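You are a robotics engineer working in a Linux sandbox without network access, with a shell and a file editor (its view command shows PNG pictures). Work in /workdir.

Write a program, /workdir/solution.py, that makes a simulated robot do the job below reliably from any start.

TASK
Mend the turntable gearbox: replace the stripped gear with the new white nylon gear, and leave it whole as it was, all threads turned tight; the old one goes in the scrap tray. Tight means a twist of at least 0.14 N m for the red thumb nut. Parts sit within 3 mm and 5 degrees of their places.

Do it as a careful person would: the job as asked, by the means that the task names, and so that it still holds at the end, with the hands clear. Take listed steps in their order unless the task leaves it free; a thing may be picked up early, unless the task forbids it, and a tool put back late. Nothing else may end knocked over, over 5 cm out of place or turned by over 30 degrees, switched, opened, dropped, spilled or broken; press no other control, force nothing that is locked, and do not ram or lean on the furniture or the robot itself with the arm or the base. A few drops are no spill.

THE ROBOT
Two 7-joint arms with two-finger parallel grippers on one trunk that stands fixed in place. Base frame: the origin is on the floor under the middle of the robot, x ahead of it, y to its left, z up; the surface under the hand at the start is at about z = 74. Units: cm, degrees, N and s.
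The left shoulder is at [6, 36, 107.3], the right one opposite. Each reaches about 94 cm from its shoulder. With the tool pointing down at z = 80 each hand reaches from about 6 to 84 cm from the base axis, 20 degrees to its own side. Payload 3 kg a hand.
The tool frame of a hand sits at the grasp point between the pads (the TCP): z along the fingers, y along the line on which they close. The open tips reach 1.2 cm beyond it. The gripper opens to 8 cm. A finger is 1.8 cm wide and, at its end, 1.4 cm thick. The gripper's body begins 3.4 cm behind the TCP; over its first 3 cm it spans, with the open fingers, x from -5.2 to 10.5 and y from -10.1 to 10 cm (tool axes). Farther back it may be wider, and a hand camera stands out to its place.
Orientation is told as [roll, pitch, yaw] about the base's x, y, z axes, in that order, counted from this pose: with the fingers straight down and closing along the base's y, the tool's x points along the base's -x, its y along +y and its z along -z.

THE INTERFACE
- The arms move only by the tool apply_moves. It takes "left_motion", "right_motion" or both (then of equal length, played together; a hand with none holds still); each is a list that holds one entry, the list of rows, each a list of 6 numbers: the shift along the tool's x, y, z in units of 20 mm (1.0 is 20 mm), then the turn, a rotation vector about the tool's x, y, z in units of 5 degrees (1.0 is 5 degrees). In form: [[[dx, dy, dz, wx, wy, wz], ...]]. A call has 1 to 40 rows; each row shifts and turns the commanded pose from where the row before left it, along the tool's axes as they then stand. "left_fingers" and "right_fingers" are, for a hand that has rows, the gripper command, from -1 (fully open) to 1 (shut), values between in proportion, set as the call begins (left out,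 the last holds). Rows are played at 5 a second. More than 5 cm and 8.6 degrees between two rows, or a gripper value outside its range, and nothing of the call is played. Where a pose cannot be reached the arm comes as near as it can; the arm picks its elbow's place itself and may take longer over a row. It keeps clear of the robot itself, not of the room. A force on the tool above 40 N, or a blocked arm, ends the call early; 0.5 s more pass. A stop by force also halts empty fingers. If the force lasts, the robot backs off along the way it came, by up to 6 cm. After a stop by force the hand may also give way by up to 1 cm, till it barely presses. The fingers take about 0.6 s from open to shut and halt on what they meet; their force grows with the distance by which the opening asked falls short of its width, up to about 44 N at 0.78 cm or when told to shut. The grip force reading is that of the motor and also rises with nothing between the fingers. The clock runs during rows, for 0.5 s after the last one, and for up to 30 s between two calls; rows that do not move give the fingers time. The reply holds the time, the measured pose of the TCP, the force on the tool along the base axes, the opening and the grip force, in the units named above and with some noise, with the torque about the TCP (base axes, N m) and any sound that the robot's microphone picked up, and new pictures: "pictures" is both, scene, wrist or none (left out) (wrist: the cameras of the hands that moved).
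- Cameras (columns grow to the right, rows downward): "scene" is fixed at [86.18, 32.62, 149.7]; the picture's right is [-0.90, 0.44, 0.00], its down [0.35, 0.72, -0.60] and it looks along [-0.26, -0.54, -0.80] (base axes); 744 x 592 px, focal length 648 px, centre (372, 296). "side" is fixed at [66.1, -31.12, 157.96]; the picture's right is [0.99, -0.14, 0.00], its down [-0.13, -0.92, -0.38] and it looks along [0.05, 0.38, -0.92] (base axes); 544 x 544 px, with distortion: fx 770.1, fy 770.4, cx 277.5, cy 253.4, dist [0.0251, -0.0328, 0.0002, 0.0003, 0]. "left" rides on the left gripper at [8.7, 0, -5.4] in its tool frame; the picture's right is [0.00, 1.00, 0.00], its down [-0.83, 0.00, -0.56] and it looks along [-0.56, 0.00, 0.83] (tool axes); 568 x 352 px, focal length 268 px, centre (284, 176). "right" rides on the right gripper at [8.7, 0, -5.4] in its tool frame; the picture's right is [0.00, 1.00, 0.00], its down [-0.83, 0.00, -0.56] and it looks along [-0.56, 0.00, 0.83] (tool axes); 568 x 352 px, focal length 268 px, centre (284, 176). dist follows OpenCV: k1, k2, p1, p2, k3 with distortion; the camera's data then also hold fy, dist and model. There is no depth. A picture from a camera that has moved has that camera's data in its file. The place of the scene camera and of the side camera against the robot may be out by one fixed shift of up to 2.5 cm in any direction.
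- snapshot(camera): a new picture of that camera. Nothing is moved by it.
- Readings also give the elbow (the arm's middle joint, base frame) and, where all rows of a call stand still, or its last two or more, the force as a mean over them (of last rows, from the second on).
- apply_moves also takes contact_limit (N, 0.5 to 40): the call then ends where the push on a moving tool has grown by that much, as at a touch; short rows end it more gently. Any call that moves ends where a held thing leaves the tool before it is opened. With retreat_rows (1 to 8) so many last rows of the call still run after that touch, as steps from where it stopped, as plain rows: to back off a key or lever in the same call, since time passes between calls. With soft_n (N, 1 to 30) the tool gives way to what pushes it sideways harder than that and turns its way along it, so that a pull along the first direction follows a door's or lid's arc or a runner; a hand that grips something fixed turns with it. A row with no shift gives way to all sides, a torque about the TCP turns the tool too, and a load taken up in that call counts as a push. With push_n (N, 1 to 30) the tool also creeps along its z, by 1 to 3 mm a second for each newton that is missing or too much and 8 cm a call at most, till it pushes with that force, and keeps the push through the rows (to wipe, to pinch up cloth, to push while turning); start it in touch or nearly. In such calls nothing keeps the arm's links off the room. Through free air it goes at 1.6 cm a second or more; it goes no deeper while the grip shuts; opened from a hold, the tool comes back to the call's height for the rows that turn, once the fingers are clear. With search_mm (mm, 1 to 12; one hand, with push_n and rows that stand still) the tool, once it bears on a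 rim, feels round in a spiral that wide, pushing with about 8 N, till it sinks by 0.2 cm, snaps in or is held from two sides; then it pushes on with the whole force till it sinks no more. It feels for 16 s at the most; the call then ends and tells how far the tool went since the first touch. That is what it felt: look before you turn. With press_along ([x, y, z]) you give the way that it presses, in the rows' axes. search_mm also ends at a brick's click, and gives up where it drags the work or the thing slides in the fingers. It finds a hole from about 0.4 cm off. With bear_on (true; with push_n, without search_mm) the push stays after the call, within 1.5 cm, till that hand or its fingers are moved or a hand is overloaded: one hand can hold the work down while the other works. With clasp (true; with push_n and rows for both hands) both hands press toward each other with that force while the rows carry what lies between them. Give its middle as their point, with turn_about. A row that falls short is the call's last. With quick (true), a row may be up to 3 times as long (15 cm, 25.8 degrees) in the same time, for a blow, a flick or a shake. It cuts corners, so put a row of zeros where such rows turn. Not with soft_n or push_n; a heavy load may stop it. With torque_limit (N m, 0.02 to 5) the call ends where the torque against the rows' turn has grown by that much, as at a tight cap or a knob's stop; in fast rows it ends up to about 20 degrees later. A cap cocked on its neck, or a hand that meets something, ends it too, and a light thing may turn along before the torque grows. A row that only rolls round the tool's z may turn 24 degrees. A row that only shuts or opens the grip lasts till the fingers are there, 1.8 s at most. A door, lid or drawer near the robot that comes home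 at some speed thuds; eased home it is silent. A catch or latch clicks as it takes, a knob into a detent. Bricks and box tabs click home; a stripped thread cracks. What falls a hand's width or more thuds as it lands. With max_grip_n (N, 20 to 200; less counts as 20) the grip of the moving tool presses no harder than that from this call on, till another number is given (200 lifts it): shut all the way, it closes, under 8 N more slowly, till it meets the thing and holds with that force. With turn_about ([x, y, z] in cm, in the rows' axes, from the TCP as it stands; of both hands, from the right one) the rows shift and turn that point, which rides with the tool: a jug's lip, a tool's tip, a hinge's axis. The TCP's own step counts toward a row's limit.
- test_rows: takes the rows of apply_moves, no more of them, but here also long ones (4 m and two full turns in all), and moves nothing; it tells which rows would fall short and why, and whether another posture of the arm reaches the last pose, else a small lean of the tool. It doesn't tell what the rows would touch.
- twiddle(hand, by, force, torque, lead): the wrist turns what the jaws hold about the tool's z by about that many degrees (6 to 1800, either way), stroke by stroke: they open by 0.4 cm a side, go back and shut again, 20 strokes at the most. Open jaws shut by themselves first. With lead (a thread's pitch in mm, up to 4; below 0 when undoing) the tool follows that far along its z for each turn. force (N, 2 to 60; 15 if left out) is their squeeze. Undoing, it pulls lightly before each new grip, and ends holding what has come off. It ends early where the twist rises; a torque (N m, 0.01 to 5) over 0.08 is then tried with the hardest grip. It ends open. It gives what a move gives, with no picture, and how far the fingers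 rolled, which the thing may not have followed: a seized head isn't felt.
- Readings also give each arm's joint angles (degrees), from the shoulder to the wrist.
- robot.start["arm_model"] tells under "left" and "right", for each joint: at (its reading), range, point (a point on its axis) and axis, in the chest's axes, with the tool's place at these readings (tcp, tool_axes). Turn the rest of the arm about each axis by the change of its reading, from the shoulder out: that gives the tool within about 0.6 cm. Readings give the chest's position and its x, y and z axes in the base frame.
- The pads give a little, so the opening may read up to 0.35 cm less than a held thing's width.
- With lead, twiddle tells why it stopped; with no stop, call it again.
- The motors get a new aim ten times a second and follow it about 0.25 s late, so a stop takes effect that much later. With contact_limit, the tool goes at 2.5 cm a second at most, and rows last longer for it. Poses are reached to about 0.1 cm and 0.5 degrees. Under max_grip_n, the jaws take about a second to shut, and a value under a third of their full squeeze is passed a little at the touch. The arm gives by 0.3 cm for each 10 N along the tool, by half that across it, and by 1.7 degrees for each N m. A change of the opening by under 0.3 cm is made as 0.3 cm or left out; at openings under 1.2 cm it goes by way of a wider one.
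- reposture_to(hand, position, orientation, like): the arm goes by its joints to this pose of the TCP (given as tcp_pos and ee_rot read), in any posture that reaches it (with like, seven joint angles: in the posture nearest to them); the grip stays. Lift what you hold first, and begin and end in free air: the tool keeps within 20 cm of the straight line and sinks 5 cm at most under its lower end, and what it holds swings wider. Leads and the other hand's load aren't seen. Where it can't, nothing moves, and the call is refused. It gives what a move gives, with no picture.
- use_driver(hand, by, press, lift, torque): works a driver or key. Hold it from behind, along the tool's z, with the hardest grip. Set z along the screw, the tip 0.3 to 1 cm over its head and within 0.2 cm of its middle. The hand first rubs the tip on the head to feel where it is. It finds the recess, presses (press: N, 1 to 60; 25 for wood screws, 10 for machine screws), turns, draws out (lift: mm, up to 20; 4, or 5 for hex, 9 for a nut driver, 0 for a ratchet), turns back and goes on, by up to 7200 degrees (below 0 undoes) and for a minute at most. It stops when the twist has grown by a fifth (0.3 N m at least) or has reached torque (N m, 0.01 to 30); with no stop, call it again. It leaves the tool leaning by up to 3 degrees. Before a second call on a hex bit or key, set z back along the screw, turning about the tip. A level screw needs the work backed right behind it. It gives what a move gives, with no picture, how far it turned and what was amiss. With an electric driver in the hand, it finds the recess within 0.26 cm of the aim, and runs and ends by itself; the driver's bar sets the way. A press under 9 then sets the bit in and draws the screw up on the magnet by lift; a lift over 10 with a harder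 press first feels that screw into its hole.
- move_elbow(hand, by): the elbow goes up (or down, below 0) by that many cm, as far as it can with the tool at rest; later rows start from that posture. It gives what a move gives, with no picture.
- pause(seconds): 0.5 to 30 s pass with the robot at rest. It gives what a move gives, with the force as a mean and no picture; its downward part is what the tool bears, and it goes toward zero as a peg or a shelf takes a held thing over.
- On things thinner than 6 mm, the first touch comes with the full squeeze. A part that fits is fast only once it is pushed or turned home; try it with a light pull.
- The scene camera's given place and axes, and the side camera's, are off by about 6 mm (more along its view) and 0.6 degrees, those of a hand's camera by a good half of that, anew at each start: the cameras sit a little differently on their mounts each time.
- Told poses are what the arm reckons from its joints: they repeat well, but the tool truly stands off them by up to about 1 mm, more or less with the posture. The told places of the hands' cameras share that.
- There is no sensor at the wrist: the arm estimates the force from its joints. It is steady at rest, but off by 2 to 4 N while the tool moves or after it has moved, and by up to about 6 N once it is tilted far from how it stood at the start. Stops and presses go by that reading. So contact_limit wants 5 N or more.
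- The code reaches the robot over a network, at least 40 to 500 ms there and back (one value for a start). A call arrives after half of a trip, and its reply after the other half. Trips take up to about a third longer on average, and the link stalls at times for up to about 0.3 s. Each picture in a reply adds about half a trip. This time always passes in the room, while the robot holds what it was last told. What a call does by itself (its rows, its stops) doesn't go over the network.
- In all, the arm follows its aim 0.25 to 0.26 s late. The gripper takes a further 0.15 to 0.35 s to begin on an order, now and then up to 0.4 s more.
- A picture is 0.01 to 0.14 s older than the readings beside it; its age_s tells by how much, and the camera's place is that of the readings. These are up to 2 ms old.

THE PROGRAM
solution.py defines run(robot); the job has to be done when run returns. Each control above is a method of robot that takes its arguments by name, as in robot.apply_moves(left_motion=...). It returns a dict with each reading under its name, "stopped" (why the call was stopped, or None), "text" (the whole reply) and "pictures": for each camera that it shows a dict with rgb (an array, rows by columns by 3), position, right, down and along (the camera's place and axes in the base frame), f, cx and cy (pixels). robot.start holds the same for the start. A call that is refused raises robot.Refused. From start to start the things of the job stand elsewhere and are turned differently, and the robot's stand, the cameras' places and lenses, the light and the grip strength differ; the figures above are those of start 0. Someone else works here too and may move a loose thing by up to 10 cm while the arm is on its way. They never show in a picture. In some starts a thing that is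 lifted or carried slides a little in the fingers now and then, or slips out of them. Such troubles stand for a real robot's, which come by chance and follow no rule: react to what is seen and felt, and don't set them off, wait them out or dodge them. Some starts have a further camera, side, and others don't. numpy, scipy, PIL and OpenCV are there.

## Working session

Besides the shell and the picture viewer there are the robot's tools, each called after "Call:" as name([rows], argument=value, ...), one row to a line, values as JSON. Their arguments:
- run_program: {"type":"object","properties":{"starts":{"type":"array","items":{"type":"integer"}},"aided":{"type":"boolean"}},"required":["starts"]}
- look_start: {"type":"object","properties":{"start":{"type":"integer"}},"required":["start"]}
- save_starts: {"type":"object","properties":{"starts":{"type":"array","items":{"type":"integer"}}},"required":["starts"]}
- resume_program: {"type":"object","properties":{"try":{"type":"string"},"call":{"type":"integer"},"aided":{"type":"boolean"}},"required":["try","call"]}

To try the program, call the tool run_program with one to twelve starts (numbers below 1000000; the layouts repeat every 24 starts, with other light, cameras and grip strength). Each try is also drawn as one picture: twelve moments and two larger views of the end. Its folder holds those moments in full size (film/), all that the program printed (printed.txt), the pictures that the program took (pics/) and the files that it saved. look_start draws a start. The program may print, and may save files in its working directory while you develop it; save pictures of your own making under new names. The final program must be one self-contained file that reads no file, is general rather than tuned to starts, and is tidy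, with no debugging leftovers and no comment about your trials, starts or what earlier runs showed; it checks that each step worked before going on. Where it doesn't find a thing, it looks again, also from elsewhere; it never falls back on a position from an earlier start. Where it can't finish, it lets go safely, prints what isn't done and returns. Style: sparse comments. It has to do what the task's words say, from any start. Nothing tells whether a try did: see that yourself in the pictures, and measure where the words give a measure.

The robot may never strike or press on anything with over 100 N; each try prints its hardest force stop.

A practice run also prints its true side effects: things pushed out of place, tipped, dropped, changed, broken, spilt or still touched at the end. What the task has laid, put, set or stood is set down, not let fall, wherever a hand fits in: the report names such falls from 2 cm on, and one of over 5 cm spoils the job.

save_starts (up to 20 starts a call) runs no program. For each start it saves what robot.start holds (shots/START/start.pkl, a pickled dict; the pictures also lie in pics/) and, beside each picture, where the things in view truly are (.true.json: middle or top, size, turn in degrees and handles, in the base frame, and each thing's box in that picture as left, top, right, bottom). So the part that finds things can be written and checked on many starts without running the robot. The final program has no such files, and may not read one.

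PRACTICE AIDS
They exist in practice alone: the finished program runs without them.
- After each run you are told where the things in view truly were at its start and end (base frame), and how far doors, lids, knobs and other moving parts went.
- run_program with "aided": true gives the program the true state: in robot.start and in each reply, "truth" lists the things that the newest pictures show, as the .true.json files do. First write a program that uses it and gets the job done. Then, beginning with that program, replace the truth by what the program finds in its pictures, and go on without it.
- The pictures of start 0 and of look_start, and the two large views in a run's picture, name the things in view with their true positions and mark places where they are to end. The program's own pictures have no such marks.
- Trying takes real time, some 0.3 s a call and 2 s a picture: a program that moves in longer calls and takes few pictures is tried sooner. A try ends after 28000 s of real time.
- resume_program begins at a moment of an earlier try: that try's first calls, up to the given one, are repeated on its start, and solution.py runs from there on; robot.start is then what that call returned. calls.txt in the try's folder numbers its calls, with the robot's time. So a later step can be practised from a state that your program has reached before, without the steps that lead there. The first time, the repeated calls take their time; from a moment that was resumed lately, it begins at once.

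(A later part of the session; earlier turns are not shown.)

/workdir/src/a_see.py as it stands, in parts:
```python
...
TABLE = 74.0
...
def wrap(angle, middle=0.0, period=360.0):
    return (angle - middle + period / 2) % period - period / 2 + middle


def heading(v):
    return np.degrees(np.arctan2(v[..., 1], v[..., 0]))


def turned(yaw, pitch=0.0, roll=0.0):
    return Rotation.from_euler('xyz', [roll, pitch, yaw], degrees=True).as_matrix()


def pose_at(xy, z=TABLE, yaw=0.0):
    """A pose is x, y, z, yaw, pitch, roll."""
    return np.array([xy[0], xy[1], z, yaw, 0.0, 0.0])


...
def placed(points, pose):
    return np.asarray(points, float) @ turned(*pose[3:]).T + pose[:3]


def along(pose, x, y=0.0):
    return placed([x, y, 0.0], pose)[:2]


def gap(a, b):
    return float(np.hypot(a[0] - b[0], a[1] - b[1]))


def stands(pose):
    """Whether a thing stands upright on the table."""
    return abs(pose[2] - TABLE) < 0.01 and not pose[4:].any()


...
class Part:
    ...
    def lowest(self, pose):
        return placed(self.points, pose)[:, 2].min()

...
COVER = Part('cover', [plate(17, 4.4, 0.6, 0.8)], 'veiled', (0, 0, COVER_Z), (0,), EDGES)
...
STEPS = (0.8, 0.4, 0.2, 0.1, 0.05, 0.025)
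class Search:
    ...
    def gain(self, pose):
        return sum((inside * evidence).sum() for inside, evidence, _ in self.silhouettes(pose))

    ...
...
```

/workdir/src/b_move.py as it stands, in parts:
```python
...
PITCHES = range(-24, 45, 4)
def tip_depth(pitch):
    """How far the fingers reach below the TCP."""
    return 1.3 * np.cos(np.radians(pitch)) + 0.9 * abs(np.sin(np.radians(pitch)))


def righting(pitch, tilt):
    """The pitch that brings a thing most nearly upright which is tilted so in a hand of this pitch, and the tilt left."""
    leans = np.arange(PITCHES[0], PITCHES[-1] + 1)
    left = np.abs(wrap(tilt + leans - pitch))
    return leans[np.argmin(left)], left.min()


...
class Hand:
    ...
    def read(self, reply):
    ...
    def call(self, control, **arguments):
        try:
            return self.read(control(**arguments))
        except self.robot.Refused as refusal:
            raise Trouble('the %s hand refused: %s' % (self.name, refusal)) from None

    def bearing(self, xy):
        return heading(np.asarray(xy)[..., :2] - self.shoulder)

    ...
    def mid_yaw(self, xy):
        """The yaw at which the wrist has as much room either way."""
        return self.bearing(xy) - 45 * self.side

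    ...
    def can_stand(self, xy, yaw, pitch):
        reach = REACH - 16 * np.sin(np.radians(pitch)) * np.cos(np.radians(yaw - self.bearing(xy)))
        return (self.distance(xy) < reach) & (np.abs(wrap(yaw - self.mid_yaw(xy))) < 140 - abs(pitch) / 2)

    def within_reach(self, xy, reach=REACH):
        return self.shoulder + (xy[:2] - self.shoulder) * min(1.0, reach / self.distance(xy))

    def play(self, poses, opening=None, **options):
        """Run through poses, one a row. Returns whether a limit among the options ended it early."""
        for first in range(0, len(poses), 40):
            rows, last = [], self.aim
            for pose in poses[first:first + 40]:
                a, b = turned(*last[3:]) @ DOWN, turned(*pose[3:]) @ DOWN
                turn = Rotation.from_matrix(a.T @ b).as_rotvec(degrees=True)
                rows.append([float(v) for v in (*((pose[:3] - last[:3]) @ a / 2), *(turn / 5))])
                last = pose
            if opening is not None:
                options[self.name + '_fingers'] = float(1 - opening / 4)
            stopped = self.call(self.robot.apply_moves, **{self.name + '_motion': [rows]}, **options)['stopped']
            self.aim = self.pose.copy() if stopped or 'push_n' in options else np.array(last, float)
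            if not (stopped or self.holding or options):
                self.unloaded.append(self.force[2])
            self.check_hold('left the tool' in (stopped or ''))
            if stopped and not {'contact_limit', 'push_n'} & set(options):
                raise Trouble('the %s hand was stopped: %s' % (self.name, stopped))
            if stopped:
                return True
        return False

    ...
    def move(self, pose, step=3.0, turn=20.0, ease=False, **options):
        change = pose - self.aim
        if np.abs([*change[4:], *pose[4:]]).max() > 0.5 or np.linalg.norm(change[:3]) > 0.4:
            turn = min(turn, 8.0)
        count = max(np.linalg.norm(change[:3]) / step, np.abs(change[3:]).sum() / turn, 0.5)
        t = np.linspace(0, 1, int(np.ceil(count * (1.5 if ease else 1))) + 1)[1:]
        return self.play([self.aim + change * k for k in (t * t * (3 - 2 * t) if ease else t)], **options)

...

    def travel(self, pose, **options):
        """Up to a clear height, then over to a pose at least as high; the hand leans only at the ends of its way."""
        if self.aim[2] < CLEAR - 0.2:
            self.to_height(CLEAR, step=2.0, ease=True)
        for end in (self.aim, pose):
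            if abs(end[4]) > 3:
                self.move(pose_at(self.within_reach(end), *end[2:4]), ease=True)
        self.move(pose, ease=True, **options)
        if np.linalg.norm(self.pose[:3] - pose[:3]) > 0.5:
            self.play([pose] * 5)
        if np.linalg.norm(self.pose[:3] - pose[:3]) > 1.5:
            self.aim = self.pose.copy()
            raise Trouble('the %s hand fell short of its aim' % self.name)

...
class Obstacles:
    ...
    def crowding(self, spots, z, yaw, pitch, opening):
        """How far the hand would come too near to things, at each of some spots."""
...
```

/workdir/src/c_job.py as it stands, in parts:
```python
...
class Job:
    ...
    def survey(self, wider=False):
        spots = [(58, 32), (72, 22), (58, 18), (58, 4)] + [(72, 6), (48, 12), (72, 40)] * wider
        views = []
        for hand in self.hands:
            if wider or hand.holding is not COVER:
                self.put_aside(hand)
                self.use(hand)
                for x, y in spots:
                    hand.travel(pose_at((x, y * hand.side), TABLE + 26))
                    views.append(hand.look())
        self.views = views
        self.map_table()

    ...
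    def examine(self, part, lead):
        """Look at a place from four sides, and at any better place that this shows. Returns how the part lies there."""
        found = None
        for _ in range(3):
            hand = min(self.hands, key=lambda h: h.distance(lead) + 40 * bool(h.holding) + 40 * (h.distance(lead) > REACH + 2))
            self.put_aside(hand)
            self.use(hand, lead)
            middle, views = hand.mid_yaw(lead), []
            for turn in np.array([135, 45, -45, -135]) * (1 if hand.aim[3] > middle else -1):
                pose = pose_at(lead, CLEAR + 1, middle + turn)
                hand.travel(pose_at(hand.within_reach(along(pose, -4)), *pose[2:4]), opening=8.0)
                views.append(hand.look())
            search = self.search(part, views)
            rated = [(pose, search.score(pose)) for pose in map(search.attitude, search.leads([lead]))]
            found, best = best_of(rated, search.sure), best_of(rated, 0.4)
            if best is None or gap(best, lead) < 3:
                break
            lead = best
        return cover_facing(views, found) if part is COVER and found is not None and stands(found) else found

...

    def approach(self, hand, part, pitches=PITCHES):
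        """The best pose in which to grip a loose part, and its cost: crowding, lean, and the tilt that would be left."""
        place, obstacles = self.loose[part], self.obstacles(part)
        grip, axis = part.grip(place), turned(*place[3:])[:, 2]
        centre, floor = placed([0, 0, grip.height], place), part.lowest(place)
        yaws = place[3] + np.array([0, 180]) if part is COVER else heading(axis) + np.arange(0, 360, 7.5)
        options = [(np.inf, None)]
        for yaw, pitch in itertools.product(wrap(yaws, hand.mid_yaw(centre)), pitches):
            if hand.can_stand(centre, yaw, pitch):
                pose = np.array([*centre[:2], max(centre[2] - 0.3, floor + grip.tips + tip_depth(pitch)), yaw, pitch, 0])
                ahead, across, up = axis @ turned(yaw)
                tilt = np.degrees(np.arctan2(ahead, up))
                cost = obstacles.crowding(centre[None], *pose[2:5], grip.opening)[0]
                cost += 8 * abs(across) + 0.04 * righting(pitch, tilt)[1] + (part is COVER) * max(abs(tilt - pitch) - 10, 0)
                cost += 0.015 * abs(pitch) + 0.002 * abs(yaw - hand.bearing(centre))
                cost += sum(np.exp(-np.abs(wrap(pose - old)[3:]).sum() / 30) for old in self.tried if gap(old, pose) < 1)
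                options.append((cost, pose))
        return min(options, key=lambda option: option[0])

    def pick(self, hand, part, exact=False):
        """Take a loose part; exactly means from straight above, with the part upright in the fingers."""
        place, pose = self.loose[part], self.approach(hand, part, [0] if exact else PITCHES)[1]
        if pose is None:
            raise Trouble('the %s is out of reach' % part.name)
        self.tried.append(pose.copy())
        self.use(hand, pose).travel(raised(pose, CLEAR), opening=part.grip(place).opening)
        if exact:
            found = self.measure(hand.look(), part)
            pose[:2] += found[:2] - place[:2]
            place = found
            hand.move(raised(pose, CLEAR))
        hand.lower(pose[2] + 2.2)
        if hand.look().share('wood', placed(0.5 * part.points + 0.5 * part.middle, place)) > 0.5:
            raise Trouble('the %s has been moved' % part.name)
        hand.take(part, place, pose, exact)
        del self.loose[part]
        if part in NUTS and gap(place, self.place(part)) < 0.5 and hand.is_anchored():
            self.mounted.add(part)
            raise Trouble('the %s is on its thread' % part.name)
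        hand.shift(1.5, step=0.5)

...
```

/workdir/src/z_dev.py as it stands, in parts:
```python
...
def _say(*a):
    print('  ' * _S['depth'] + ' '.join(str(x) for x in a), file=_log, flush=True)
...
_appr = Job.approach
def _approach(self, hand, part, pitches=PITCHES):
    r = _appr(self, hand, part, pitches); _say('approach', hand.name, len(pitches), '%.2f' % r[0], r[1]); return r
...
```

```bash
cd /workdir && cat src/a_see.py
```

```text
"""Replace the stripped gear of the turntable gearbox. Units: cm, degrees, N."""
import itertools
import re
from collections import deque, namedtuple
from contextlib import suppress
from functools import partial

import cv2
import numpy as np
from scipy.ndimage import grey_dilation
from scipy.spatial.transform import Rotation

TABLE = 74.0

# Places along the gearbox from its middle, and heights above the table.
STUD, AXLE, BRASS, BLACK = 7.2, 0.3, -3.0, 3.7
DECK, COVER_Z, NUT_Z, STUD_TOP = 3.4, 5.5, 6.1, 6.8
TEETH = 36
HUB_Z, DISC_Z = 1.9, 0.7


# ---------------------------------------------------------------- geometry

def wrap(angle, middle=0.0, period=360.0):
    return (angle - middle + period / 2) % period - period / 2 + middle


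def heading(v):
    return np.degrees(np.arctan2(v[..., 1], v[..., 0]))


def turned(yaw, pitch=0.0, roll=0.0):
    return Rotation.from_euler('xyz', [roll, pitch, yaw], degrees=True).as_matrix()


def pose_at(xy, z=TABLE, yaw=0.0):
    """A pose is x, y, z, yaw, pitch, roll."""
    return np.array([xy[0], xy[1], z, yaw, 0.0, 0.0])


def raised(pose, z):
    return np.array([*pose[:2], z, *pose[3:]])


def placed(points, pose):
    return np.asarray(points, float) @ turned(*pose[3:]).T + pose[:3]


def along(pose, x, y=0.0):
    return placed([x, y, 0.0], pose)[:2]


def gap(a, b):
    return float(np.hypot(a[0] - b[0], a[1] - b[1]))


def stands(pose):
    """Whether a thing stands upright on the table."""
    return abs(pose[2] - TABLE) < 0.01 and not pose[4:].any()


def cylinder(radius, *heights, x=0.0):
    t = np.linspace(0, 2 * np.pi, 48, endpoint=False)
    return np.array([[x + radius * np.cos(a), radius * np.sin(a), z] for z in heights for a in t])


def rounded_box(length, width, height, radius):
    rays = np.array([v for v in itertools.product((0, 1, 2), repeat=3) if any(v)], float)
    corner = np.array([length, width, height]) / 2 - radius + radius * rays / np.linalg.norm(rays, axis=1)[:, None]
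    return np.vstack([corner * s for s in itertools.product((-1, 1), repeat=3)]) + [0, 0, height / 2]


def plate(length, width, height, radius):
    return np.vstack([cylinder(radius, 0, height) + [sx * (length / 2 - radius), sy * (width / 2 - radius), 0]
                      for sx in (-1, 1) for sy in (-1, 1)])


def block(xs, ys, top):
    return np.array(list(itertools.product(xs, ys, (0, top))), float)


def paint(image, points, value):
    corners = np.clip(np.round(points * 16), -30000, 30000).astype(np.int32)
    cv2.fillConvexPoly(image, cv2.convexHull(corners), value, shift=4)


# ---------------------------------------------------------------- the things

# Where the jaws take a part: the height of that place, its width, the opening to pass it and the tips' least height.
Grip = namedtuple('Grip', 'height width opening tips')
HUB, RIM = Grip(1.35, 1.4, 2.8, DISC_Z + 0.2), Grip(0.35, 3.45, 5.0, 0.2)
HEAD, EDGES = Grip(1.0, 2.08, 3.6, 0.2), Grip(0.3, 4.38, 6.4, 0.08)


class Part:
    """Convex solids over the part's foot, its colour, its seat, the tilts at which it can rest, and its grips."""

    def __init__(self, name, solids, colour, seat, tilts, *grips):
        self.name, self.colour, self.seat, self.tilts, self.grips = name, colour, seat, tilts, grips
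        self.solids, self.points = np.array(solids), np.vstack(solids)
        self.size = np.ptp(self.points, axis=0)
        self.middle = np.array([0, 0, self.size[2] / 2])

    def grip(self, pose):
        return self.grips[0 if turned(*pose[3:])[2, 2] > 0.9 else -1]

    def about(self, centre, angles):
        return np.array([*(centre - turned(*angles) @ self.middle), *angles], float)

    def lowest(self, pose):
        return placed(self.points, pose)[:, 2].min()

    def rested(self, pose):
        return raised(pose, pose[2] + TABLE - self.lowest(pose))


NEW_GEAR, OLD_GEAR = (
    Part(name, [cylinder(1.68, 0, DISC_Z), cylinder(0.7, DISC_Z, 2.0)], colour, (AXLE, 0, DECK), (0, 90, 130, 180), HUB, RIM)
    for name, colour in (('new gear', 'white'), ('stripped gear', 'tan')))
NUTS = [Part(name, [cylinder(1.065, 0.55, 1.44), cylinder(0.6, 0, 0.55)], 'red', (x, 0, NUT_Z), (0, 50, 90, 180), HEAD)
        for name, x in (('first nut', -STUD), ('second nut', STUD))]
COVER = Part('cover', [plate(17, 4.4, 0.6, 0.8)], 'veiled', (0, 0, COVER_Z), (0,), EDGES)
PARTS = [NEW_GEAR, OLD_GEAR, COVER, *NUTS]

MOTOR = block((-6.5, -3.5), (3.4, 7.2), DECK)
GEARBOX_BLOCKS = [block((-8.5, 8.5), (-3.4, 3.4), DECK), MOTOR,
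                  *(cylinder(0.8, 0, STUD_TOP, x=x) for x in (-STUD, STUD)),
                  *(cylinder(0.6, 0, DECK + 2.4, x=x) for x in (BRASS, AXLE, BLACK)),
                  *(cylinder(radius, 0, DECK + DISC_Z, x=x) for x, radius in ((-5.1, 0.8), (BRASS, 1.45), (BLACK, 1.55)))]
TRAY_FLOOR = 0.4
TRAY_BLOCKS = [block((-5.5, 5.5), (-4.25, 4.25), TRAY_FLOOR),
               *(block((5.2 * s, 5.5 * s), (-4.25, 4.25), 2.8) for s in (-1, 1)),
               *(block((-5.5, 5.5), (3.95 * s, 4.25 * s), 2.8) for s in (-1, 1))]


# ---------------------------------------------------------------- seeing

# A convex solid, the picture channel in which it stands out, and its colour class.
Shape = namedtuple('Shape', 'points channel colour')

BODY = [Shape(rounded_box(17.0, 6.8, DECK - 0.11, 0.41) + [0, 0, 0.11], 'cool', 'cool')]
NUT = [Shape(solid, 'warm', 'red') for solid in NUTS[0].solids]
TRAY = [Shape(plate(11.0, 8.5, 2.8, 0.8), 'warm', 'red')]
BORE = [Shape(cylinder(0.25, HUB_Z), 'dark', None)]


class Eye:
    """What is learnt about a hand's camera: the table's colour in it, and how it sits on its mount."""

    def __init__(self):
        self.tint = None
        self.mount = np.zeros(6)


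class View:
    """A picture, balanced so that the table is neutral."""

    def __init__(self, picture, eye):
        self.eye = eye
        self.origin = np.array(picture['position'], float)
        self.axes = np.array([picture['right'], picture['down'], picture['along']], float).T
        self.focal = picture['f']
        self.centre = np.array([picture['cx'], picture['cy']]) - 0.5
        rgb = cv2.GaussianBlur(picture['rgb'].astype(np.float32), (0, 0), 0.7) + 6
        self.size = np.array(rgb.shape[1::-1])
        chroma = np.log(rgb[..., ::2] / rgb[..., 1:2])
        if eye.tint is None:
            counts, *bins = np.histogram2d(*chroma.reshape(-1, 2).T, bins=20, range=[[-1, 1]] * 2)
            warm = bins[0][:-1, None] - bins[1][None, :-1] > 0.25
            peak = np.unravel_index(np.argmax(counts * (1 + 9 * warm)), counts.shape)
            eye.tint = np.array([b[i] + 0.05 for b, i in zip(bins, peak)])
        like = (np.abs(chroma - eye.tint) < [0.1, 0.15]).all(axis=2)
        if like.mean() > 0.15:
            eye.tint = np.median(chroma[like], axis=0)
        a, b = np.moveaxis(chroma - eye.tint, 2, 0)
        green = rgb[..., 1]
        self.channels = {'warm': green * (np.exp(a) - 1), 'cool': green * (np.exp(b) - np.exp(a)), 'dark': -green}
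        greener = cv2.GaussianBlur(a + b - np.maximum(0.13 * (b - a) - 0.025, 0.02), (0, 0), 1.5) < 0
        self.masks = {
            'red': (a > 0.3) & (b > -0.13),
            'blue': (b - a > 0.62) & (b - a < 1.15),
            'cool': (b - a > 0.17) & (a < 0.02),
            'white': (b - a > 0.25) & (b - a < 0.62) & (a < 0) & (green > 0.4 * np.median(green)),
            'tan': (a + b < -0.11) & (b > -0.45) & (np.abs(a + 0.04) < 0.11),
            'veiled': (b - a > 0.11) & (b - a < 0.8) & (a < -0.05) & greener,
        }
        self.masks['wood'] = (np.abs(a) < 0.1) & (np.abs(b) < 0.15) & ~self.masks['tan'] & ~self.masks['veiled']

    def frame(self, mount=None):
        mount = self.eye.mount if mount is None else mount
        return self.origin + self.axes @ mount[:3], self.axes @ cv2.Rodrigues(np.radians(mount[3:]))[0]

    def project(self, points, mount=None):
        origin, axes = self.frame(mount)
        q = (points - origin) @ axes
        return self.centre + self.focal * q[..., :2] / np.maximum(q[..., 2:], 0.5)

    def hit(self, pixels, z):
        origin, axes = self.frame()
        rays = np.column_stack([(pixels - self.centre) / self.focal, np.ones(len(pixels))]) @ axes.T
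        return origin + rays * ((z - origin[2]) / np.minimum(rays[:, 2], -0.05))[:, None]

    def shows(self, pixels, margin=2):
        return ((pixels > margin) & (pixels < self.size - 1 - margin)).all(axis=-1)

    def sample(self, image, pixels):
        uv = np.atleast_3d(pixels.astype(np.float32).T).T
        return cv2.remap(image.astype(np.float32), uv[..., 0], uv[..., 1], cv2.INTER_LINEAR).reshape(pixels.shape[:-1])

    def share(self, colour, points):
        return float(self.sample(self.masks[colour], self.project(np.reshape(points, (-1, 3)))).mean())

    def blobs(self, colour, z, length, width):
        """Poses of the patches of a colour that have about this size when laid on the plane z."""
        mask = cv2.morphologyEx(self.masks[colour].astype(np.uint8), cv2.MORPH_OPEN, np.ones((3, 3), np.uint8))
        mask = cv2.morphologyEx(mask, cv2.MORPH_CLOSE, np.ones((5, 5), np.uint8))
        for contour in cv2.findContours(mask, cv2.RETR_EXTERNAL, cv2.CHAIN_APPROX_NONE)[0]:
            flat = self.hit(contour[:, 0].astype(float), z)[:, :2].astype(np.float32)
            middle, (a, b), angle = cv2.minAreaRect(flat)
            if length[0] < max(a, b) < length[1] and width[0] < min(a, b) < width[1]:
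                yield pose_at(middle, yaw=angle + 90 * (a < b))

    def outline(self, shape, pose):
        """Points of a shape along its outline, their pixels and the outward normals there."""
        pixels = self.project(placed(shape.points, pose))
        hull = cv2.convexHull(pixels.astype(np.float32), returnPoints=False)[:, 0]
        hull = np.append(hull, hull[0])
        sides = np.diff(pixels[hull], axis=0)
        lengths = np.linalg.norm(sides, axis=1) + 1e-9
        ends = np.cumsum(lengths)
        marks = (np.arange(n := int(np.clip(ends[-1] / 1.5, 16, 160))) + 0.5) * ends[-1] / n
        k = np.searchsorted(ends, marks)
        t = (1 - (ends[k] - marks) / lengths[k])[:, None]
        points = shape.points[hull[k]] * (1 - t) + shape.points[hull[k + 1]] * t
        normals = sides[k, ::-1] * [1, -1] / lengths[k, None]
        return points, self.project(placed(points, pose)), normals

    def edges(self, shape, pose, reach, others=()):
        """The edges near a shape's outline where no other shape joins it, and the number of places searched."""
        points, pixels, normals = self.outline(shape, pose)
        seen = self.shows(pixels, 4)
        for other in others:
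            _, rim, out = self.outline(other, pose)
            seen &= (pixels @ out.T - (rim * out).sum(axis=1)).max(axis=1) > 2
        if not seen.any():
            return points[seen], pixels[seen], normals[seen], 0
        points, pixels, normals = points[seen], pixels[seen], normals[seen]
        steps = np.arange(-reach - 1.5, reach + 1.6, 0.5)
        lines = pixels[:, None] + steps[:, None] * normals[:, None]
        profile = self.sample(self.channels[shape.channel], lines)
        fall = (profile[:, :-4] - profile[:, 4:]) * self.shows(lines[:, 2:-2])
        rank = fall * (1 - 0.4 * (steps[2:-2] / reach) ** 2)
        if shape.colour:
            rank = rank * self.sample(self.masks[shape.colour], lines[:, 2:-2] - 2 * normals[:, None])
        k = np.clip(np.argmax(rank, axis=1), 1, fall.shape[1] - 2)
        rows = np.arange(len(k))
        before, peak, after = fall[rows, k - 1], fall[rows, k], fall[rows, k + 1]
        bend = np.minimum(before - 2 * peak + after, -1e-6)
        offset = steps[k + 2] + 0.5 * np.clip((before - after) / (2 * bend), -1.5, 1.5)
        good = (rank[rows, k] > 5) & (np.abs(offset) < reach)
        return points[good], (pixels + offset[:, None] * normals)[good], normals[good], len(rows)


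def fit(views, shapes, pose, slack, reaches=(8, 4, 2, 2), calibrate=False):
    """Move a pose, within its slack, till the shapes' outlines lie on the pictures' edges.

    Returns the pose and the share of the outlines that was matched. With calibrate, the camera's mount is fitted too.
    """
    eye = views[0].eye
    x = np.concatenate([pose, np.zeros(6)]).astype(float)
    prior, mount = x.copy(), eye.mount.copy()
    slack = np.concatenate([slack, np.repeat([0.4, 0.5], 3) * calibrate])
    free = np.flatnonzero(slack)
    score = 0.0
    for reach in reaches:
        found = [(view, *view.edges(shape, x[:6], reach, [s for s in shapes if s is not shape]))
                 for view in views for shape in shapes]
        searched = sum(f[4] for f in found)
        found = [f for f in found if len(f[1])]
        if sum(len(f[1]) for f in found) < 8:
            return x[:6], 0.0

        def misfit(x):
            return np.concatenate([
                ((view.project(placed(points, x[:6]), mount + x[6:] if calibrate else None) - pixels) * normals).sum(axis=1)
                for view, points, pixels, normals, _ in found])

        error = misfit(x)
        slope = np.column_stack([(misfit(x + 1e-3 * np.eye(12)[i]) - error) / 1e-3 for i in free])
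        step = np.zeros(len(free))
        for scale in (reach, reach / 2, reach / 3, reach / 3, reach / 3):
            weight = 1 / (1 + ((error + slope @ step) / scale) ** 2) ** 2
            step = -np.linalg.solve(slope.T @ (weight[:, None] * slope) + np.diag(slack[free] ** -2.0),
                                    slope.T @ (weight * error) + (x - prior)[free] / slack[free] ** 2)
        x[free] += step
        if calibrate:
            eye.mount = mount + x[6:]
        score = float((np.abs(error + slope @ step) < 1.2).sum() / searched)
    return x[:6], score


FLAT = np.array([2.0, 2.0, 0, 10.0, 0, 0])
ROUND = np.array([2.0, 2.0, 0, 0, 0, 0])


def find_bore(view, pose, span):
    """The pose of a gear near this one, from the dark spot in its hub, and that spot's contrast."""
    steps = np.arange(-span, span + 0.01, 0.05)
    shifts = np.array([[x, y, 0] for x in steps for y in steps])

    def darkness(radius):
        ring = placed(cylinder(radius, HUB_Z)[::4], pose)
        return view.sample(view.channels['dark'], view.project(ring + shifts[:, None]))

    contrast = 1 - (darkness(0.1).mean(axis=1) - 1) / (np.sort(darkness(0.45), axis=1)[:, -2] - 1)
    best = np.argmax(contrast)
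    pose, score = fit([view], BORE, pose + [*shifts[best], 0, 0, 0], ROUND / 10, (3, 2, 2))
    return pose, contrast[best] * (score > 0.6)


def tooth_angle(view, pose):
    """The direction of one of a gear's teeth."""
    t = np.linspace(0, 2 * np.pi, 360, endpoint=False)
    ring = np.column_stack([1.66 * np.cos(t), 1.66 * np.sin(t), np.full(len(t), DISC_Z)]) + pose[:3]
    light = -view.sample(view.channels['dark'], view.project(ring))
    return np.degrees(np.angle(np.sum((light - light.mean()) * np.exp(1j * TEETH * t)))) / TEETH


def best_of(found, least):
    found = [f for f in found if f[1] > least]
    return max(found, key=lambda f: f[1])[0] if found else None


def facing(views, case):
    """The gearbox's pose, turned so that its x runs from the brass gear to the black one."""
    votes = 0
    for view in views:
        brass, black = (view.project(placed(cylinder(1.0, DECK + DISC_Z, x=x), case)) for x in (-3.3, 3.3))
        if view.shows(brass).all() and view.shows(black).all():
            cool = view.channels['cool']
            votes += np.clip(np.median(view.sample(cool, black)) - np.median(view.sample(cool, brass)), -15, 15)
    return pose_at(case, yaw=wrap(case[3] + 180 * (votes < 0)))


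def find_case(views, shapes):
    found = []
    for view in views:
        for guess in view.blobs('blue', TABLE + 2, (14, 25), (5, 14)):
            pose, score = fit([view], BODY, guess, FLAT + [0, 0, 0.5, 0, 0, 0], (12, 12, 8, 6, 4, 3, 2))
            deck = view.project(placed([[0, 0, DECK]], pose))
            found.append((pose_at(view.hit(deck, TABLE + DECK)[0], yaw=pose[3]), score))
    pose = best_of(found, 0.5)
    return None if pose is None else fit(views, shapes, pose, FLAT, (8, 8, 4, 4))[0]


def find_tray(views):
    return best_of([fit([view], TRAY, guess, FLAT, (10, 6, 3, 2))
                    for view in views for guess in view.blobs('red', TABLE + 1.4, (9, 17), (6, 14))], 0.35)


def cover_facing(views, cover):
    """The cover's pose, turned so that its holes lie as the gearbox's axles do."""
    def clearness(pose):
        holes = [placed(cylinder(0.12, 0.3, x=x)[::8], pose) for x in (-STUD, BRASS, AXLE, BLACK, STUD)]
        return -sum(view.sample(view.channels['cool'], view.project(np.vstack(holes))).sum() for view in views)

    ways = [pose_at(along(cover, x, y), yaw=cover[3] + turn)
            for turn in (0, 180) for x in np.arange(-0.2, 0.21, 0.05) for y in (-0.1, 0, 0.1)]
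    return pose_at(cover, yaw=max(ways, key=clearness)[3])


STEPS = (0.8, 0.4, 0.2, 0.1, 0.05, 0.025)


class Search:
    """Finds how a part lies, by laying its silhouette on its colour in some pictures.

    What lies beyond the table, and the other solids, count neither for it nor against it.
    """

    def __init__(self, views, part, table, others=()):
        self.views, self.part, self.evidence = views, part, []
        self.sure = 0.75 if part.colour == 'white' else 0.58
        for view in views:
            own = cv2.morphologyEx(view.masks[part.colour].astype(np.uint8), cv2.MORPH_OPEN, np.ones((3, 3), np.uint8))
            evidence = np.where(own, 1, np.where(view.masks['wood'], -1, -0.3)).astype(np.float32) * table.within(view)
            for points in others:
                paint(evidence, view.project(points), 0)
            self.evidence.append(evidence)

    def silhouettes(self, pose, margin=1):
        solids = placed(self.part.solids, pose)
        for view, evidence in zip(self.views, self.evidence):
            pixels = view.project(solids)
            low, high = np.clip([pixels.min(axis=(0, 1)) - margin, pixels.max(axis=(0, 1)) + margin + 1], 0, view.size).astype(int)
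            if (high - low).min() > margin:
                inside = np.zeros((high - low)[::-1], np.uint8)
                for solid in pixels:
                    paint(inside, solid - low, 1)
                yield inside, evidence[low[1]:high[1], low[0]:high[0]], pixels

    def gain(self, pose):
        return sum((inside * evidence).sum() for inside, evidence, _ in self.silhouettes(pose))

    def score(self, pose):
        """The share of the silhouette that has the part's colour, less that of its surroundings, in the best views."""
        scores = [0.0] * 3
        for inside, evidence, pixels in self.silhouettes(pose, 7):
            around = cv2.dilate(inside, np.ones((13, 13), np.uint8)) - cv2.dilate(inside, np.ones((5, 5), np.uint8))
            area = cv2.contourArea(cv2.convexHull(pixels.reshape(-1, 2).astype(np.float32)))
            scores.append((evidence[inside > 0] > 0).sum() / max(np.count_nonzero(inside * evidence), area / 2)
                          - (evidence[around > 0] > 0).sum() / (np.count_nonzero(around * evidence) + 1))
        return np.mean(sorted(scores)[-min(3, len(self.views)):])

    def refine(self, pose, free, resting=False, steps=STEPS):
        """Climb to the best pose nearby; the part never sinks into the table, and a resting one stays on it."""
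        part = self.part

        def supported(pose):
            return part.rested(pose) if resting or part.lowest(pose) < TABLE else pose

        pose = supported(pose)
        best = self.gain(pose)
        units = np.diag([1, 1, 1, *(100 / part.size[[0, 0, 1]])])[list(free)]
        for step in steps:
            for _ in range(12):
                start = best
                for change in np.vstack([units, -units]) * step:
                    trial = supported(part.about(placed(part.middle, pose) + turned(pose[3]) @ change[:3], pose[3:] + change[3:]))
                    if (gain := self.gain(trial)) > best + 1:
                        pose, best = trial, gain
                if best == start:
                    break
        return pose

    def guesses(self):
        part = self.part
        for view, evidence in zip(self.views, self.evidence):
            for contour in cv2.findContours((evidence > 0).astype(np.uint8), cv2.RETR_EXTERNAL, cv2.CHAIN_APPROX_SIMPLE)[0]:
                poses = []
                for z in TABLE + part.middle[2] + np.array([0, 1.5, 3.5, 5, 6.5]):
                    middle, sides, angle = cv2.minAreaRect(view.hit(contour[:, 0].astype(float), z)[:, :2].astype(np.float32))
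                    if 0.4 < min(sides) / part.size[1] < 2 and 0.3 < max(sides) / part.size[0] < 2.4:
                        poses.append(part.about(np.array([*middle, z]), (angle + 90 * (sides[0] < sides[1]), 0, 0)))
                if poses:
                    yield max(poses, key=self.gain)

    def leads(self, hints=()):
        """The few likeliest places, the best first."""
        found = []
        for guess in sorted([*hints, *self.guesses()], key=self.score, reverse=True)[:10]:
            guess = self.refine(guess, range(4), steps=STEPS[:3])
            if all(gap(guess, other) > 1.5 for other in found):
                found.append(guess)
        return [pose for pose in sorted(found, key=self.score, reverse=True)[:3] if self.score(pose) > 0.4]

    def attitude(self, lead):
        """How the part lies near a lead; at rest on the table is taken to be likelier than propped up."""
        starts = [self.part.about(placed(self.part.middle, lead), (lead[3] + turn, tilt, 0))
                  for tilt in self.part.tilts for turn in (range(0, 360, 30) if tilt % 180 else [0])]

        def best(shifts, turns, resting):
            rough = sorted((self.refine(pose, shifts, resting, STEPS[:4]) for pose in starts), key=self.gain)
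            return max((self.refine(pose, shifts + turns, resting, STEPS[1:]) for pose in rough[-5:]), key=self.gain)

        resting, propped = best((0, 1), (3,), True), best((0, 1, 2), (3, 4, 5), False)
        return resting if self.gain(resting) > 0.94 * self.gain(propped) else propped
```

```bash
cd /workdir && sed -n 285,305p src/c_job.py; cat src/z_dev.py; cat dev/build.sh dev/f_drop.py dev/sum.sh; ls runs | tail -20
```

```text
        """Stand whatever a hand holds on free table nearby, where it or another hand can take it again."""
        if not hand.holding:
            return
        obstacles, receiver, near = self.obstacles(), receiver or hand, hand.aim[:2]
        spots = near + np.array(list(itertools.product(np.arange(-36, 36.1, 1.5), repeat=2)))
        inland = value_at(self.table.inland, spots)
        keep = (value_at(obstacles.room, spots) > 3) & (inland > 3) & (np.abs(receiver.distance(spots) - 62) < REACH - 64)
        spots, inland = spots[keep], inland[keep]
        if not len(spots):
            raise Trouble('there is no free place on the table')
        ways = near + np.linspace(0, 1, 10)[:, None] * (spots - near)[:, None]
        costs = 0.1 * np.linalg.norm(spots - near, axis=1) + 0.3 * np.maximum(11 - inland, 0)
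        costs += 2 * (np.linalg.norm(ways - self.tray[:2], axis=2).min(axis=1) < 7)
        costs += 2 * np.min([obstacles.crowding(spots, TABLE + 1.4, yaw, 0, 5.0)
                             for yaw in receiver.mid_yaw(near) + np.arange(-105, 106, 15)], axis=0)
        self.set_down(hand, spots, costs)

    def bring(self, part, *hands, exact=True):
        """Move a part and set it upright till one of these hands can take it. Returns that hand."""
        for _ in range(8):
            if holder := self.holder(part):


# ================= development hooks (not part of the final program) =================
import pickle as _pk, functools as _ft, traceback as _tb, time as _time, sys as _sys
np.set_printoptions(precision=2, suppress=True, linewidth=220)
_log = open('log.txt', 'w')
_S = {'n': 0, 'depth': 0, 't': 0.0, 'truth': {}, 'pic': 0, 'last': None, 'said': 0, 'job': None}
def _say(*a):
    print('  ' * _S['depth'] + ' '.join(str(x) for x in a), file=_log, flush=True)
def _note(k, kw, rep):
    h = kw.get('hand') or kw.get('camera') or ('left' if 'left_motion' in kw else 'right')
    if k == 'snapshot':
        _S['pic'] += 1; last = _S['last']; job = _S['job']
        eye = getattr(job, h).eye if h in ('left', 'right') else None
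        _pk.dump((rep['pictures'][h], last.get(h + '_tcp_pos'), last.get(h + '_ee_rot'), rep.get('truth'), last.get(h + '_grip_width'), eye and (eye.tint, eye.mount)), open('p%03d.pkl' % _S['pic'], 'wb'))
        ch, by, held = [], {}, ''
        for x in rep.get('truth') or []:
            if 'centre' in x and 'shirt' not in x['name']:
                by.setdefault(x['name'], []).append((*x['centre'], x['yaw'], x['tilt']))
                if eye and last[h + '_grasp_force'] > 8 and x['name'] in ('red thumb nut', 'white nylon gear', 'stripped gear', 'gearbox cover'):
                    ro, pi, ya = last[h + '_ee_rot']
                    d = (np.array(x['centre']) - last[h + '_tcp_pos']) @ turned(ya, pi, ro)
                    if np.linalg.norm(d) < 2.5: held = ' HELD %s %s tilt %s' % (x['name'].split()[-2], d, x['tilt'])
        for n, v in by.items():
            for x in v:
                if x not in _S['truth'].get(n, []) and n not in ('brass gear', 'black gear'):
                    ch.append('%s%s' % (n.split()[-1] if 'gear' != n.split()[-1] else n.split()[0], x))
            _S['truth'][n] = (v + [x for x in _S['truth'].get(n, []) if x not in v])[:2 if 'nut' in n else 1]
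        _say('#%d PIC %d %s%s' % (_S['n'], _S['pic'], h, held), ' '.join(ch))
        return
    if k == 'test_rows': return
    _S['last'] = rep
    ex = [l for l in rep['text'].split('\n') if not l.startswith(('left', 'right', 'chest', 'time', 'stops so far'))]
    if k != 'pause' or ex:
        o = {a: b for a, b in kw.items() if not a.endswith('motion') and a != 'hand' and np.isscalar(b)}
        _say('#%d %.0f %s %s' % (_S['n'], _S['t'], h[0], '' if k == 'apply_moves' else k), rep[h + '_tcp_pos'], rep[h + '_ee_rot'], 'F', rep[h + '_force'], 'w', rep[h + '_grip_width'], rep[h + '_grasp_force'],
             ' '.join('%s=%.2f' % (a.split('_')[-1] if 'fingers' in a else a, b) for a, b in o.items()), ' | '.join(ex).replace('the force on the tool changed by as much as was asked; the commanded pose is now the measured', 'contact')[:230])
class _Proxy:
    def __init__(s, robot):
        s.r = robot; s.start = robot.start; s.Refused = robot.Refused; _S['last'] = robot.start
    def __getattr__(s, k):
        f = getattr(s.r, k)
        def call(**kw):
            rep = f(**kw); _S['n'] += 1; _S['t'] = rep.get('time_s', _S['t'])
            try: _note(k, kw, rep)
            except Exception as e: _say('LOGERR', repr(e))
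            return rep
        return call
def _short(x):
    if isinstance(x, Hand): return x.name
    if hasattr(x, 'name'): return x.name
    if isinstance(x, View): return 'view'
    if isinstance(x, (list, tuple)): return '[..]' if len(x) > 3 else '[' + ','.join(_short(y) for y in x) + ']'
    if isinstance(x, np.ndarray) and x.size > 8: return 'arr'
    if isinstance(x, float): return '%.2f' % x
    return str(x)[:80]
def _trace(cls, name):
    f = getattr(cls, name)
    @_ft.wraps(f)
    def g(self, *a, **k):
        _S['job'] = self
        _say('>', name, *[_short(x) for x in a]); _S['depth'] += 1
        try:
            r = f(self, *a, **k)
        except Trouble as t:
            _S['depth'] -= 1
            if not getattr(t, 'said', 0):
                t.said = 1; _say('TROUBLE', name, t); _S['said'] += 1
                if _S['said'] <= 4: print('T#%d %s: %s' % (_S['n'], name, str(t)[:70]))
            raise
        except BaseException:
            _S['depth'] -= 1; raise
        _S['depth'] -= 1
        extra = ''
        if name in ('locate', 'calibrate', 'map_table'): extra = 'case %s' % self.case[[0, 1, 3]]
        if name == 'calibrate': extra += ' mounts %s %s' % (self.left.eye.mount, self.right.eye.mount)
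        if name == 'map_table': extra += ' tray %s leads %s' % (self.tray[[0, 1, 3]], {p.name: [x[:3] for x in v] for p, v in self.leads.items() if p not in self.mounted})
        if name == 'examine' and r is not None: extra = 'centre %s' % placed(a[0].middle, r)
        if r is not None or extra: _say('<', name, _short(r) if r is not None else '', extra)
        return r
    setattr(cls, name, g)
for _n, _f in list(vars(Job).items()):
    if callable(_f) and _n not in ('__init__', 'use', 'nearest', 'case_shapes', 'obstacles', 'search', 'note_case', 'note', 'workable', 'approach', 'holder', 'steps', 'lift', 'place', 'park', 'nut_pose', 'attempt', 'put_aside'):
        _trace(Job, _n)
_appr = Job.approach
def _approach(self, hand, part, pitches=PITCHES):
    r = _appr(self, hand, part, pitches); _say('approach', hand.name, len(pitches), '%.2f' % r[0], r[1]); return r
Job.approach = _approach
_score = Search.score
def _score2(self, pose):
    r = _score(self, pose)
    if _sys._getframe(2).f_code.co_name == 'examine' or _sys._getframe(1).f_code.co_name in ('examine', 'measure'):
        if _sys._getframe(1).f_code.co_name != 'leads': _say('score', pose, '%.2f' % r)
    return r
Search.score = _score2
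_anch = Hand.is_anchored
def _anchored(self):
    r = _anch(self); _say('ANCHORED', r, 'base %.1f' % np.median(self.unloaded)); return r
Hand.is_anchored = _anchored
_fit = fit
def fit(views, shapes, pose, slack, reaches=(8, 4, 2, 2), calibrate=False):
    r = _fit(views, shapes, pose, slack, reaches, calibrate)
    if _sys._getframe(1).f_code.co_name in ('calibrate', 'locate') or _sys._getframe(2).f_code.co_name == 'locate':
        _say('fit', r[0], '%.2f' % r[1])
    return r
_lower = Hand.lower
def _lower2(self, z, slack=0.25):
    r = _lower(self, z, slack)
    if self.holding and _S['job'] and self.holding not in _S['job'].mounted: self.look()
    return r
Hand.lower = _lower2
_LEFTS = [[57.08, 14.54, 100.26], [53.03, 22.41, 109.6], [57.34, 17.81, 106.55], [55.61, 22.09, 107.13], [49.43, 22.77, 106.95], [55.21, 14.01, 102.28], [50.83, 27.85, 101.67], [51.4, 16.04, 109.5], [49.74, 26.68, 104.64], [64.57, 18.46, 99.79], [59.68, 15.53, 100.56], [54.45, 19.45, 100.1], [57.33, 28.51, 102.87], [50.34, 26.34, 101.67], [59.67, 25.81, 109.02], [62.82, 22.24, 99.49], [48.5, 22.26, 107.26], [53.38, 19.9, 105.58], [51.09, 14.37, 105.24], [53.68, 15.75, 104.58], [55.82, 18.07, 100.1], [62.44, 30.73, 105.24], [63.44, 21.76, 107.25], [63.41, 24.21, 107.96]]
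_START = None
_run = run
def run(robot):
    global _START
    t0 = _time.time()
    _START = int(np.argmin(np.linalg.norm(np.array(_LEFTS) - robot.start['left_tcp_pos'], axis=1)))
    _say('START', _START)
    try:
        _run(_Proxy(robot))
    except Exception:
        print('CRASH', _tb.format_exc()[-160:]); _say(_tb.format_exc())
    _say('END sim %.0f real %.0f calls %d pics %d troubles %d' % (_S['t'], _time.time() - t0, _S['n'], _S['pic'], _S['said']))
#!/bin/sh
cd /workdir
if [ "$1" = final ]; then cat src/a_see.py src/b_move.py src/c_job.py > solution.py; else cat src/a_see.py src/b_move.py src/c_job.py src/z_dev.py $1 > solution.py; fi
python -m py_compile solution.py && wc -l solution.py

# ---- simulated slips: (part name, n-th travel while held, share of the way)
_FAULTS = {12: ('first nut', 2, 0.9), 13: ('new gear', 1, 0.6), 14: ('new gear', 1, 0.95), 15: ('cover', 1, 0.1),
           16: ('first nut', 1, 0.5), 17: ('second nut', 1, 0.8), 18: ('stripped gear', 1, 0.1), 19: ('cover', 1, 0.7),
           20: ('stripped gear', 1, 0.55), 21: ('cover', 1, 1.0), 22: ('second nut', 2, 0.5), 23: ('stripped gear', 1, 0.3)}
_cnt = {}
_travel = Hand.travel
def _travel2(self, pose, **o):
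    f = _FAULTS.get(_START)
    if f and self.holding and self.holding.name == f[0]:
        _cnt[f[0]] = _cnt.get(f[0], 0) + 1
        if _cnt[f[0]] == f[1]:
            if self.aim[2] < CLEAR - 0.2: self.to_height(CLEAR, step=2.0, ease=True)
            mid = self.aim + (pose - self.aim) * f[2]
            self.move(self.aim + (mid - self.aim) * 0.6, ease=True)
            part, self.holding = self.holding, None
            _say('FAULT drop', part.name)
            self.move(mid, step=1.0, opening=self.held_width + 0.6)
            self.holding = part
            self.jaws(0)
    _travel(self, pose, **o)
Hand.travel = _travel2
#!/bin/sh
# sum.sh run from to : structure only
awk -v a=${2:-0} -v b=${3:-99999} '{ if (match($0,/^ *#[0-9]+/)) { n=substr($0,RSTART,RLENGTH); sub(/ *#/,"",n); n+=0; next } if (n>=a && n<=b) print n, $0 }' runs/$1/log.txt | grep -vE "> (stroke|locate|map_table|back_off|in_tray)|< (locate .*None|find)|ANCHORED" | sed -E 's/ +/ /g; s/array//g' | cut -c1-${4:-170}
030_start31
030_start32
030_start33
030_start34
030_start35
030_start36
030_start37
030_start38
031_start0
031_start20
031_start30
031_start32
032_start12
032_start14
032_start15
032_start16
032_start18
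032_start21
033_start12
034_start12
```

```bash
cd /workdir && python - <<'EOF'
import re
def sub(path, old, new, n=1):
    s = open(path).read()
    assert s.count(old) == n, (path, old, s.count(old))
    open(path, 'w').write(s.replace(old, new))

sub('src/a_see.py', '''        """How the part lies near a lead; at rest on the table is taken to be likelier than propped up."""
''', '''        """How the part lies near a lead; upright is taken to be likelier than tipped, and that than propped up."""
''')
sub('src/a_see.py', '''        def best(shifts, turns, resting):
            rough = sorted((self.refine(pose, shifts, resting, STEPS[:4]) for pose in starts), key=self.gain)
            return max((self.refine(pose, shifts + turns, resting, STEPS[1:]) for pose in rough[-5:]), key=self.gain)

        resting, propped = best((0, 1), (3,), True), best((0, 1, 2), (3, 4, 5), False)
        return resting if self.gain(resting) > 0.94 * self.gain(propped) else propped
''', '''        def merit(pose):
            return self.gain(pose) * (1.02 if stands(pose) else 1)

        def best(shifts, turns, resting):
            rough = sorted((self.refine(pose, shifts, resting, STEPS[:4]) for pose in starts), key=merit)
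            return max((self.refine(pose, shifts + turns, resting, STEPS[1:]) for pose in rough[-5:]), key=merit)

        resting, propped = best((0, 1), (3,), True), best((0, 1, 2), (3, 4, 5), False)
        return resting if self.gain(resting) > 0.94 * self.gain(propped) else propped
''')

sub('src/b_move.py', '''            stopped = self.call(self.robot.apply_moves, **{self.name + '_motion': [rows]}, **options)['stopped']
            self.aim = self.pose.copy() if stopped or 'push_n' in options else np.array(last, float)
''', '''            reply = self.call(self.robot.apply_moves, **{self.name + '_motion': [rows]}, **options)
            stopped = reply['stopped']
            astray = stopped or 'push_n' in options or 'out of reach' in reply['text']
            self.aim = np.array(self.pose if astray else last, float)
''')
sub('src/b_move.py', '''    def travel(self, pose, **options):
''', '''    def travel(self, pose, within=1.5, **options):
''')
sub('src/b_move.py', '''            self.play([pose] * 5)
        if np.linalg.norm(self.pose[:3] - pose[:3]) > 1.5:
            self.aim = self.pose.copy()
''', '''            self.move(pose)
            self.play([self.aim.copy()] * 4)
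        if np.linalg.norm(self.pose[:3] - pose[:3]) > within:
            self.aim = self.pose.copy()
''')

sub('src/c_job.py', '''np.array([135, 45, -45, -135])''', '''np.array([120, 40, -40, -120])''')
sub('src/c_job.py', '''hand.travel(pose_at(hand.within_reach(along(pose, -4)), *pose[2:4]), opening=8.0)''',
 '''hand.travel(pose_at(hand.within_reach(along(pose, -4)), *pose[2:4]), within=12, opening=8.0)''')
sub('src/c_job.py', '''                    hand.travel(pose_at((x, y * hand.side), TABLE + 26))
''', '''                    hand.travel(pose_at((x, y * hand.side), TABLE + 26), within=12)
''')

s = open('src/c_job.py').read()
a = s.index('    def approach(self, hand, part, pitches=PITCHES):')
b = s.index('    def pick(self, hand, part, exact=False):')
s = s[:a] + '''    def approach(self, hand, part, exact=False):
        """The cost of the best grip on a loose part (crowding, lean, the tilt that would be left), and its pose."""
        place, obstacles = self.loose[part], self.obstacles(part)
        grip, axis, floor = part.grip(place), turned(*place[3:])[:, 2], part.lowest(place)
        yaws = place[3] + np.array([0, 180]) if part is COVER else heading(axis) + np.arange(0, 360, 7.5)
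        holds = itertools.product((-6, -3, 0, 3, 6), (0, 1)) if part is COVER and not exact else [(0, 0)]
        options = [(np.inf, None)]
        for (x, rise), yaw, pitch in itertools.product(holds, wrap(yaws, hand.mid_yaw(place)), [0] if exact else PITCHES):
            centre = placed([x, 0, grip.height], place)
            if hand.can_stand(centre, yaw, pitch):
                pose = np.array([*centre[:2], max(centre[2] + rise - 0.3, floor + grip.tips + tip_depth(pitch)), yaw, pitch, 0])
                ahead, across, up = axis @ turned(yaw)
                tilt = np.degrees(np.arctan2(ahead, up))
                cost = obstacles.crowding(centre[None], *pose[2:5], grip.opening)[0]
                cost += (8 + 8 * rise) * abs(across) + 0.04 * righting(pitch, tilt)[1] + (part is COVER) * max(abs(tilt - pitch) - 10, 0)
                cost += 0.015 * abs(pitch) + 0.002 * abs(yaw - hand.bearing(centre)) + 0.1 * abs(x) + 0.4 * rise
                cost += sum(np.exp(-np.abs(wrap(pose - old)[3:]).sum() / 30) for old in self.tried if gap(old, pose) < 1)
                options.append((cost, pose))
        return min(options, key=lambda option: option[0])

''' + s[b:]
s = s.replace("self.approach(hand, part, [0] if exact else PITCHES)", "self.approach(hand, part, exact)")
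open('src/c_job.py', 'w').write(s)

sub('src/z_dev.py', '''def _approach(self, hand, part, pitches=PITCHES):
    r = _appr(self, hand, part, pitches); _say('approach', hand.name, len(pitches),''', '''def _approach(self, hand, part, exact=False):
    r = _appr(self, hand, part, exact); _say('approach', hand.name, exact,''')
sub('src/z_dev.py', '''if not l.startswith(('left', 'right', 'chest', 'time', 'stops so far'))]''', '''if 'out of reach' in l or not l.startswith(('left', 'right', 'chest', 'time', 'stops so far'))]''')
EOF
grep -n "approach" src/c_job.py; dev/build.sh dev/f_drop.py; cat dev/t33.py | head -40
```

```text
204:    def approach(self, hand, part, exact=False):
226:        place, pose = self.loose[part], self.approach(hand, part, exact)[1]
309:            costs = {hand: self.approach(hand, part)[0] + 2 * bool(hand.holding) for hand in self.hands}
312:                if (stands(place) or not exact) and self.approach(hand, part, exact)[0] < costs[porter] + 2:
544:            elif self.in_tray(self.find(OLD_GEAR)) and self.approach(hand, OLD_GEAR)[0] > 8:
1556 solution.py
exec(open('dev/lib.py').read())
import time,os,functools
def tilt(p): return np.degrees(np.arccos(np.clip(turned(*p[3:])[2,2],-1,1)))
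NAME={'new gear':'white nylon gear','stripped gear':'stripped gear','cover':'gearbox cover','first nut':'red thumb nut','second nut':'red thumb nut'}
@functools.cache
def table_of(run): return Table([load(run,n) for n in range(1,9)],[])
def last_truth(run,n,name):
    out=[]
    for k in range(n,0,-1):
        d=pickle.load(open('runs/%s/p%03d.pkl'%(run,k),'rb'))[3]
        out=[x for x in d if x['name']==name and 'centre' in x]
        if out: return out
    return out
def groups(run):
    g=None
    for l in open('runs/%s/log.txt'%run):
        m=re.search(r'> examine (.*?) \[(.*)\]',l)
        if m: g=(m[1],np.array(m[2].split(),float),[])
        m=re.search(r'PIC (\d+)',l)
        if m and g and 'HELD' not in l: g[2].append(int(m[1]))
        if re.match(r' *score',l) and g and len(g[2])>=4:
            yield g[0],g[1],g[2][-4:]; g=(g[0],g[1],[])
        if '< examine' in l: g=None
def make(run,ns,part):
    views=[load(run,n) for n in ns]; name=NAME[part.name]
    tr={(tuple(t['centre']),t['tilt']) for v in views for t in T(v,name)}
    c=last_truth(run,ns[-1],'gearbox case')[0]; case=pose_at(c['centre'],yaw=c['yaw']); case[:2]=along(case,0,-1.8)
    others=[]
    if part in NUTS:
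        t=last_truth(run,ns[-1],'scrap tray')[0]
        others=[placed(plate(11.6,9.1,3.0,0.8),pose_at(t['centre'],yaw=t['yaw']))]
        others+=[cylinder(1.3,-0.8,0.9)+c for c,_ in tr if c[2]>80.5]
    if part in (NEW_GEAR,COVER): others=[placed(block((-6.5,-3.5),(3.4,7.2),DECK),case)]
    return Search(views,part,table_of(run),others),tr
def test(run,ns,part,lead=None):
    t0=time.time(); S,tr=make(run,ns,part)
    L=S.leads([] if lead is None else [lead]); f=[S.attitude(l) for l in L]
    out=[]
    for p in f:
        c=placed(part.middle,p); m=[(np.linalg.norm(c-t[0]),t[1]) for t in tr if np.linalg.norm(c-t[0])<2]
```

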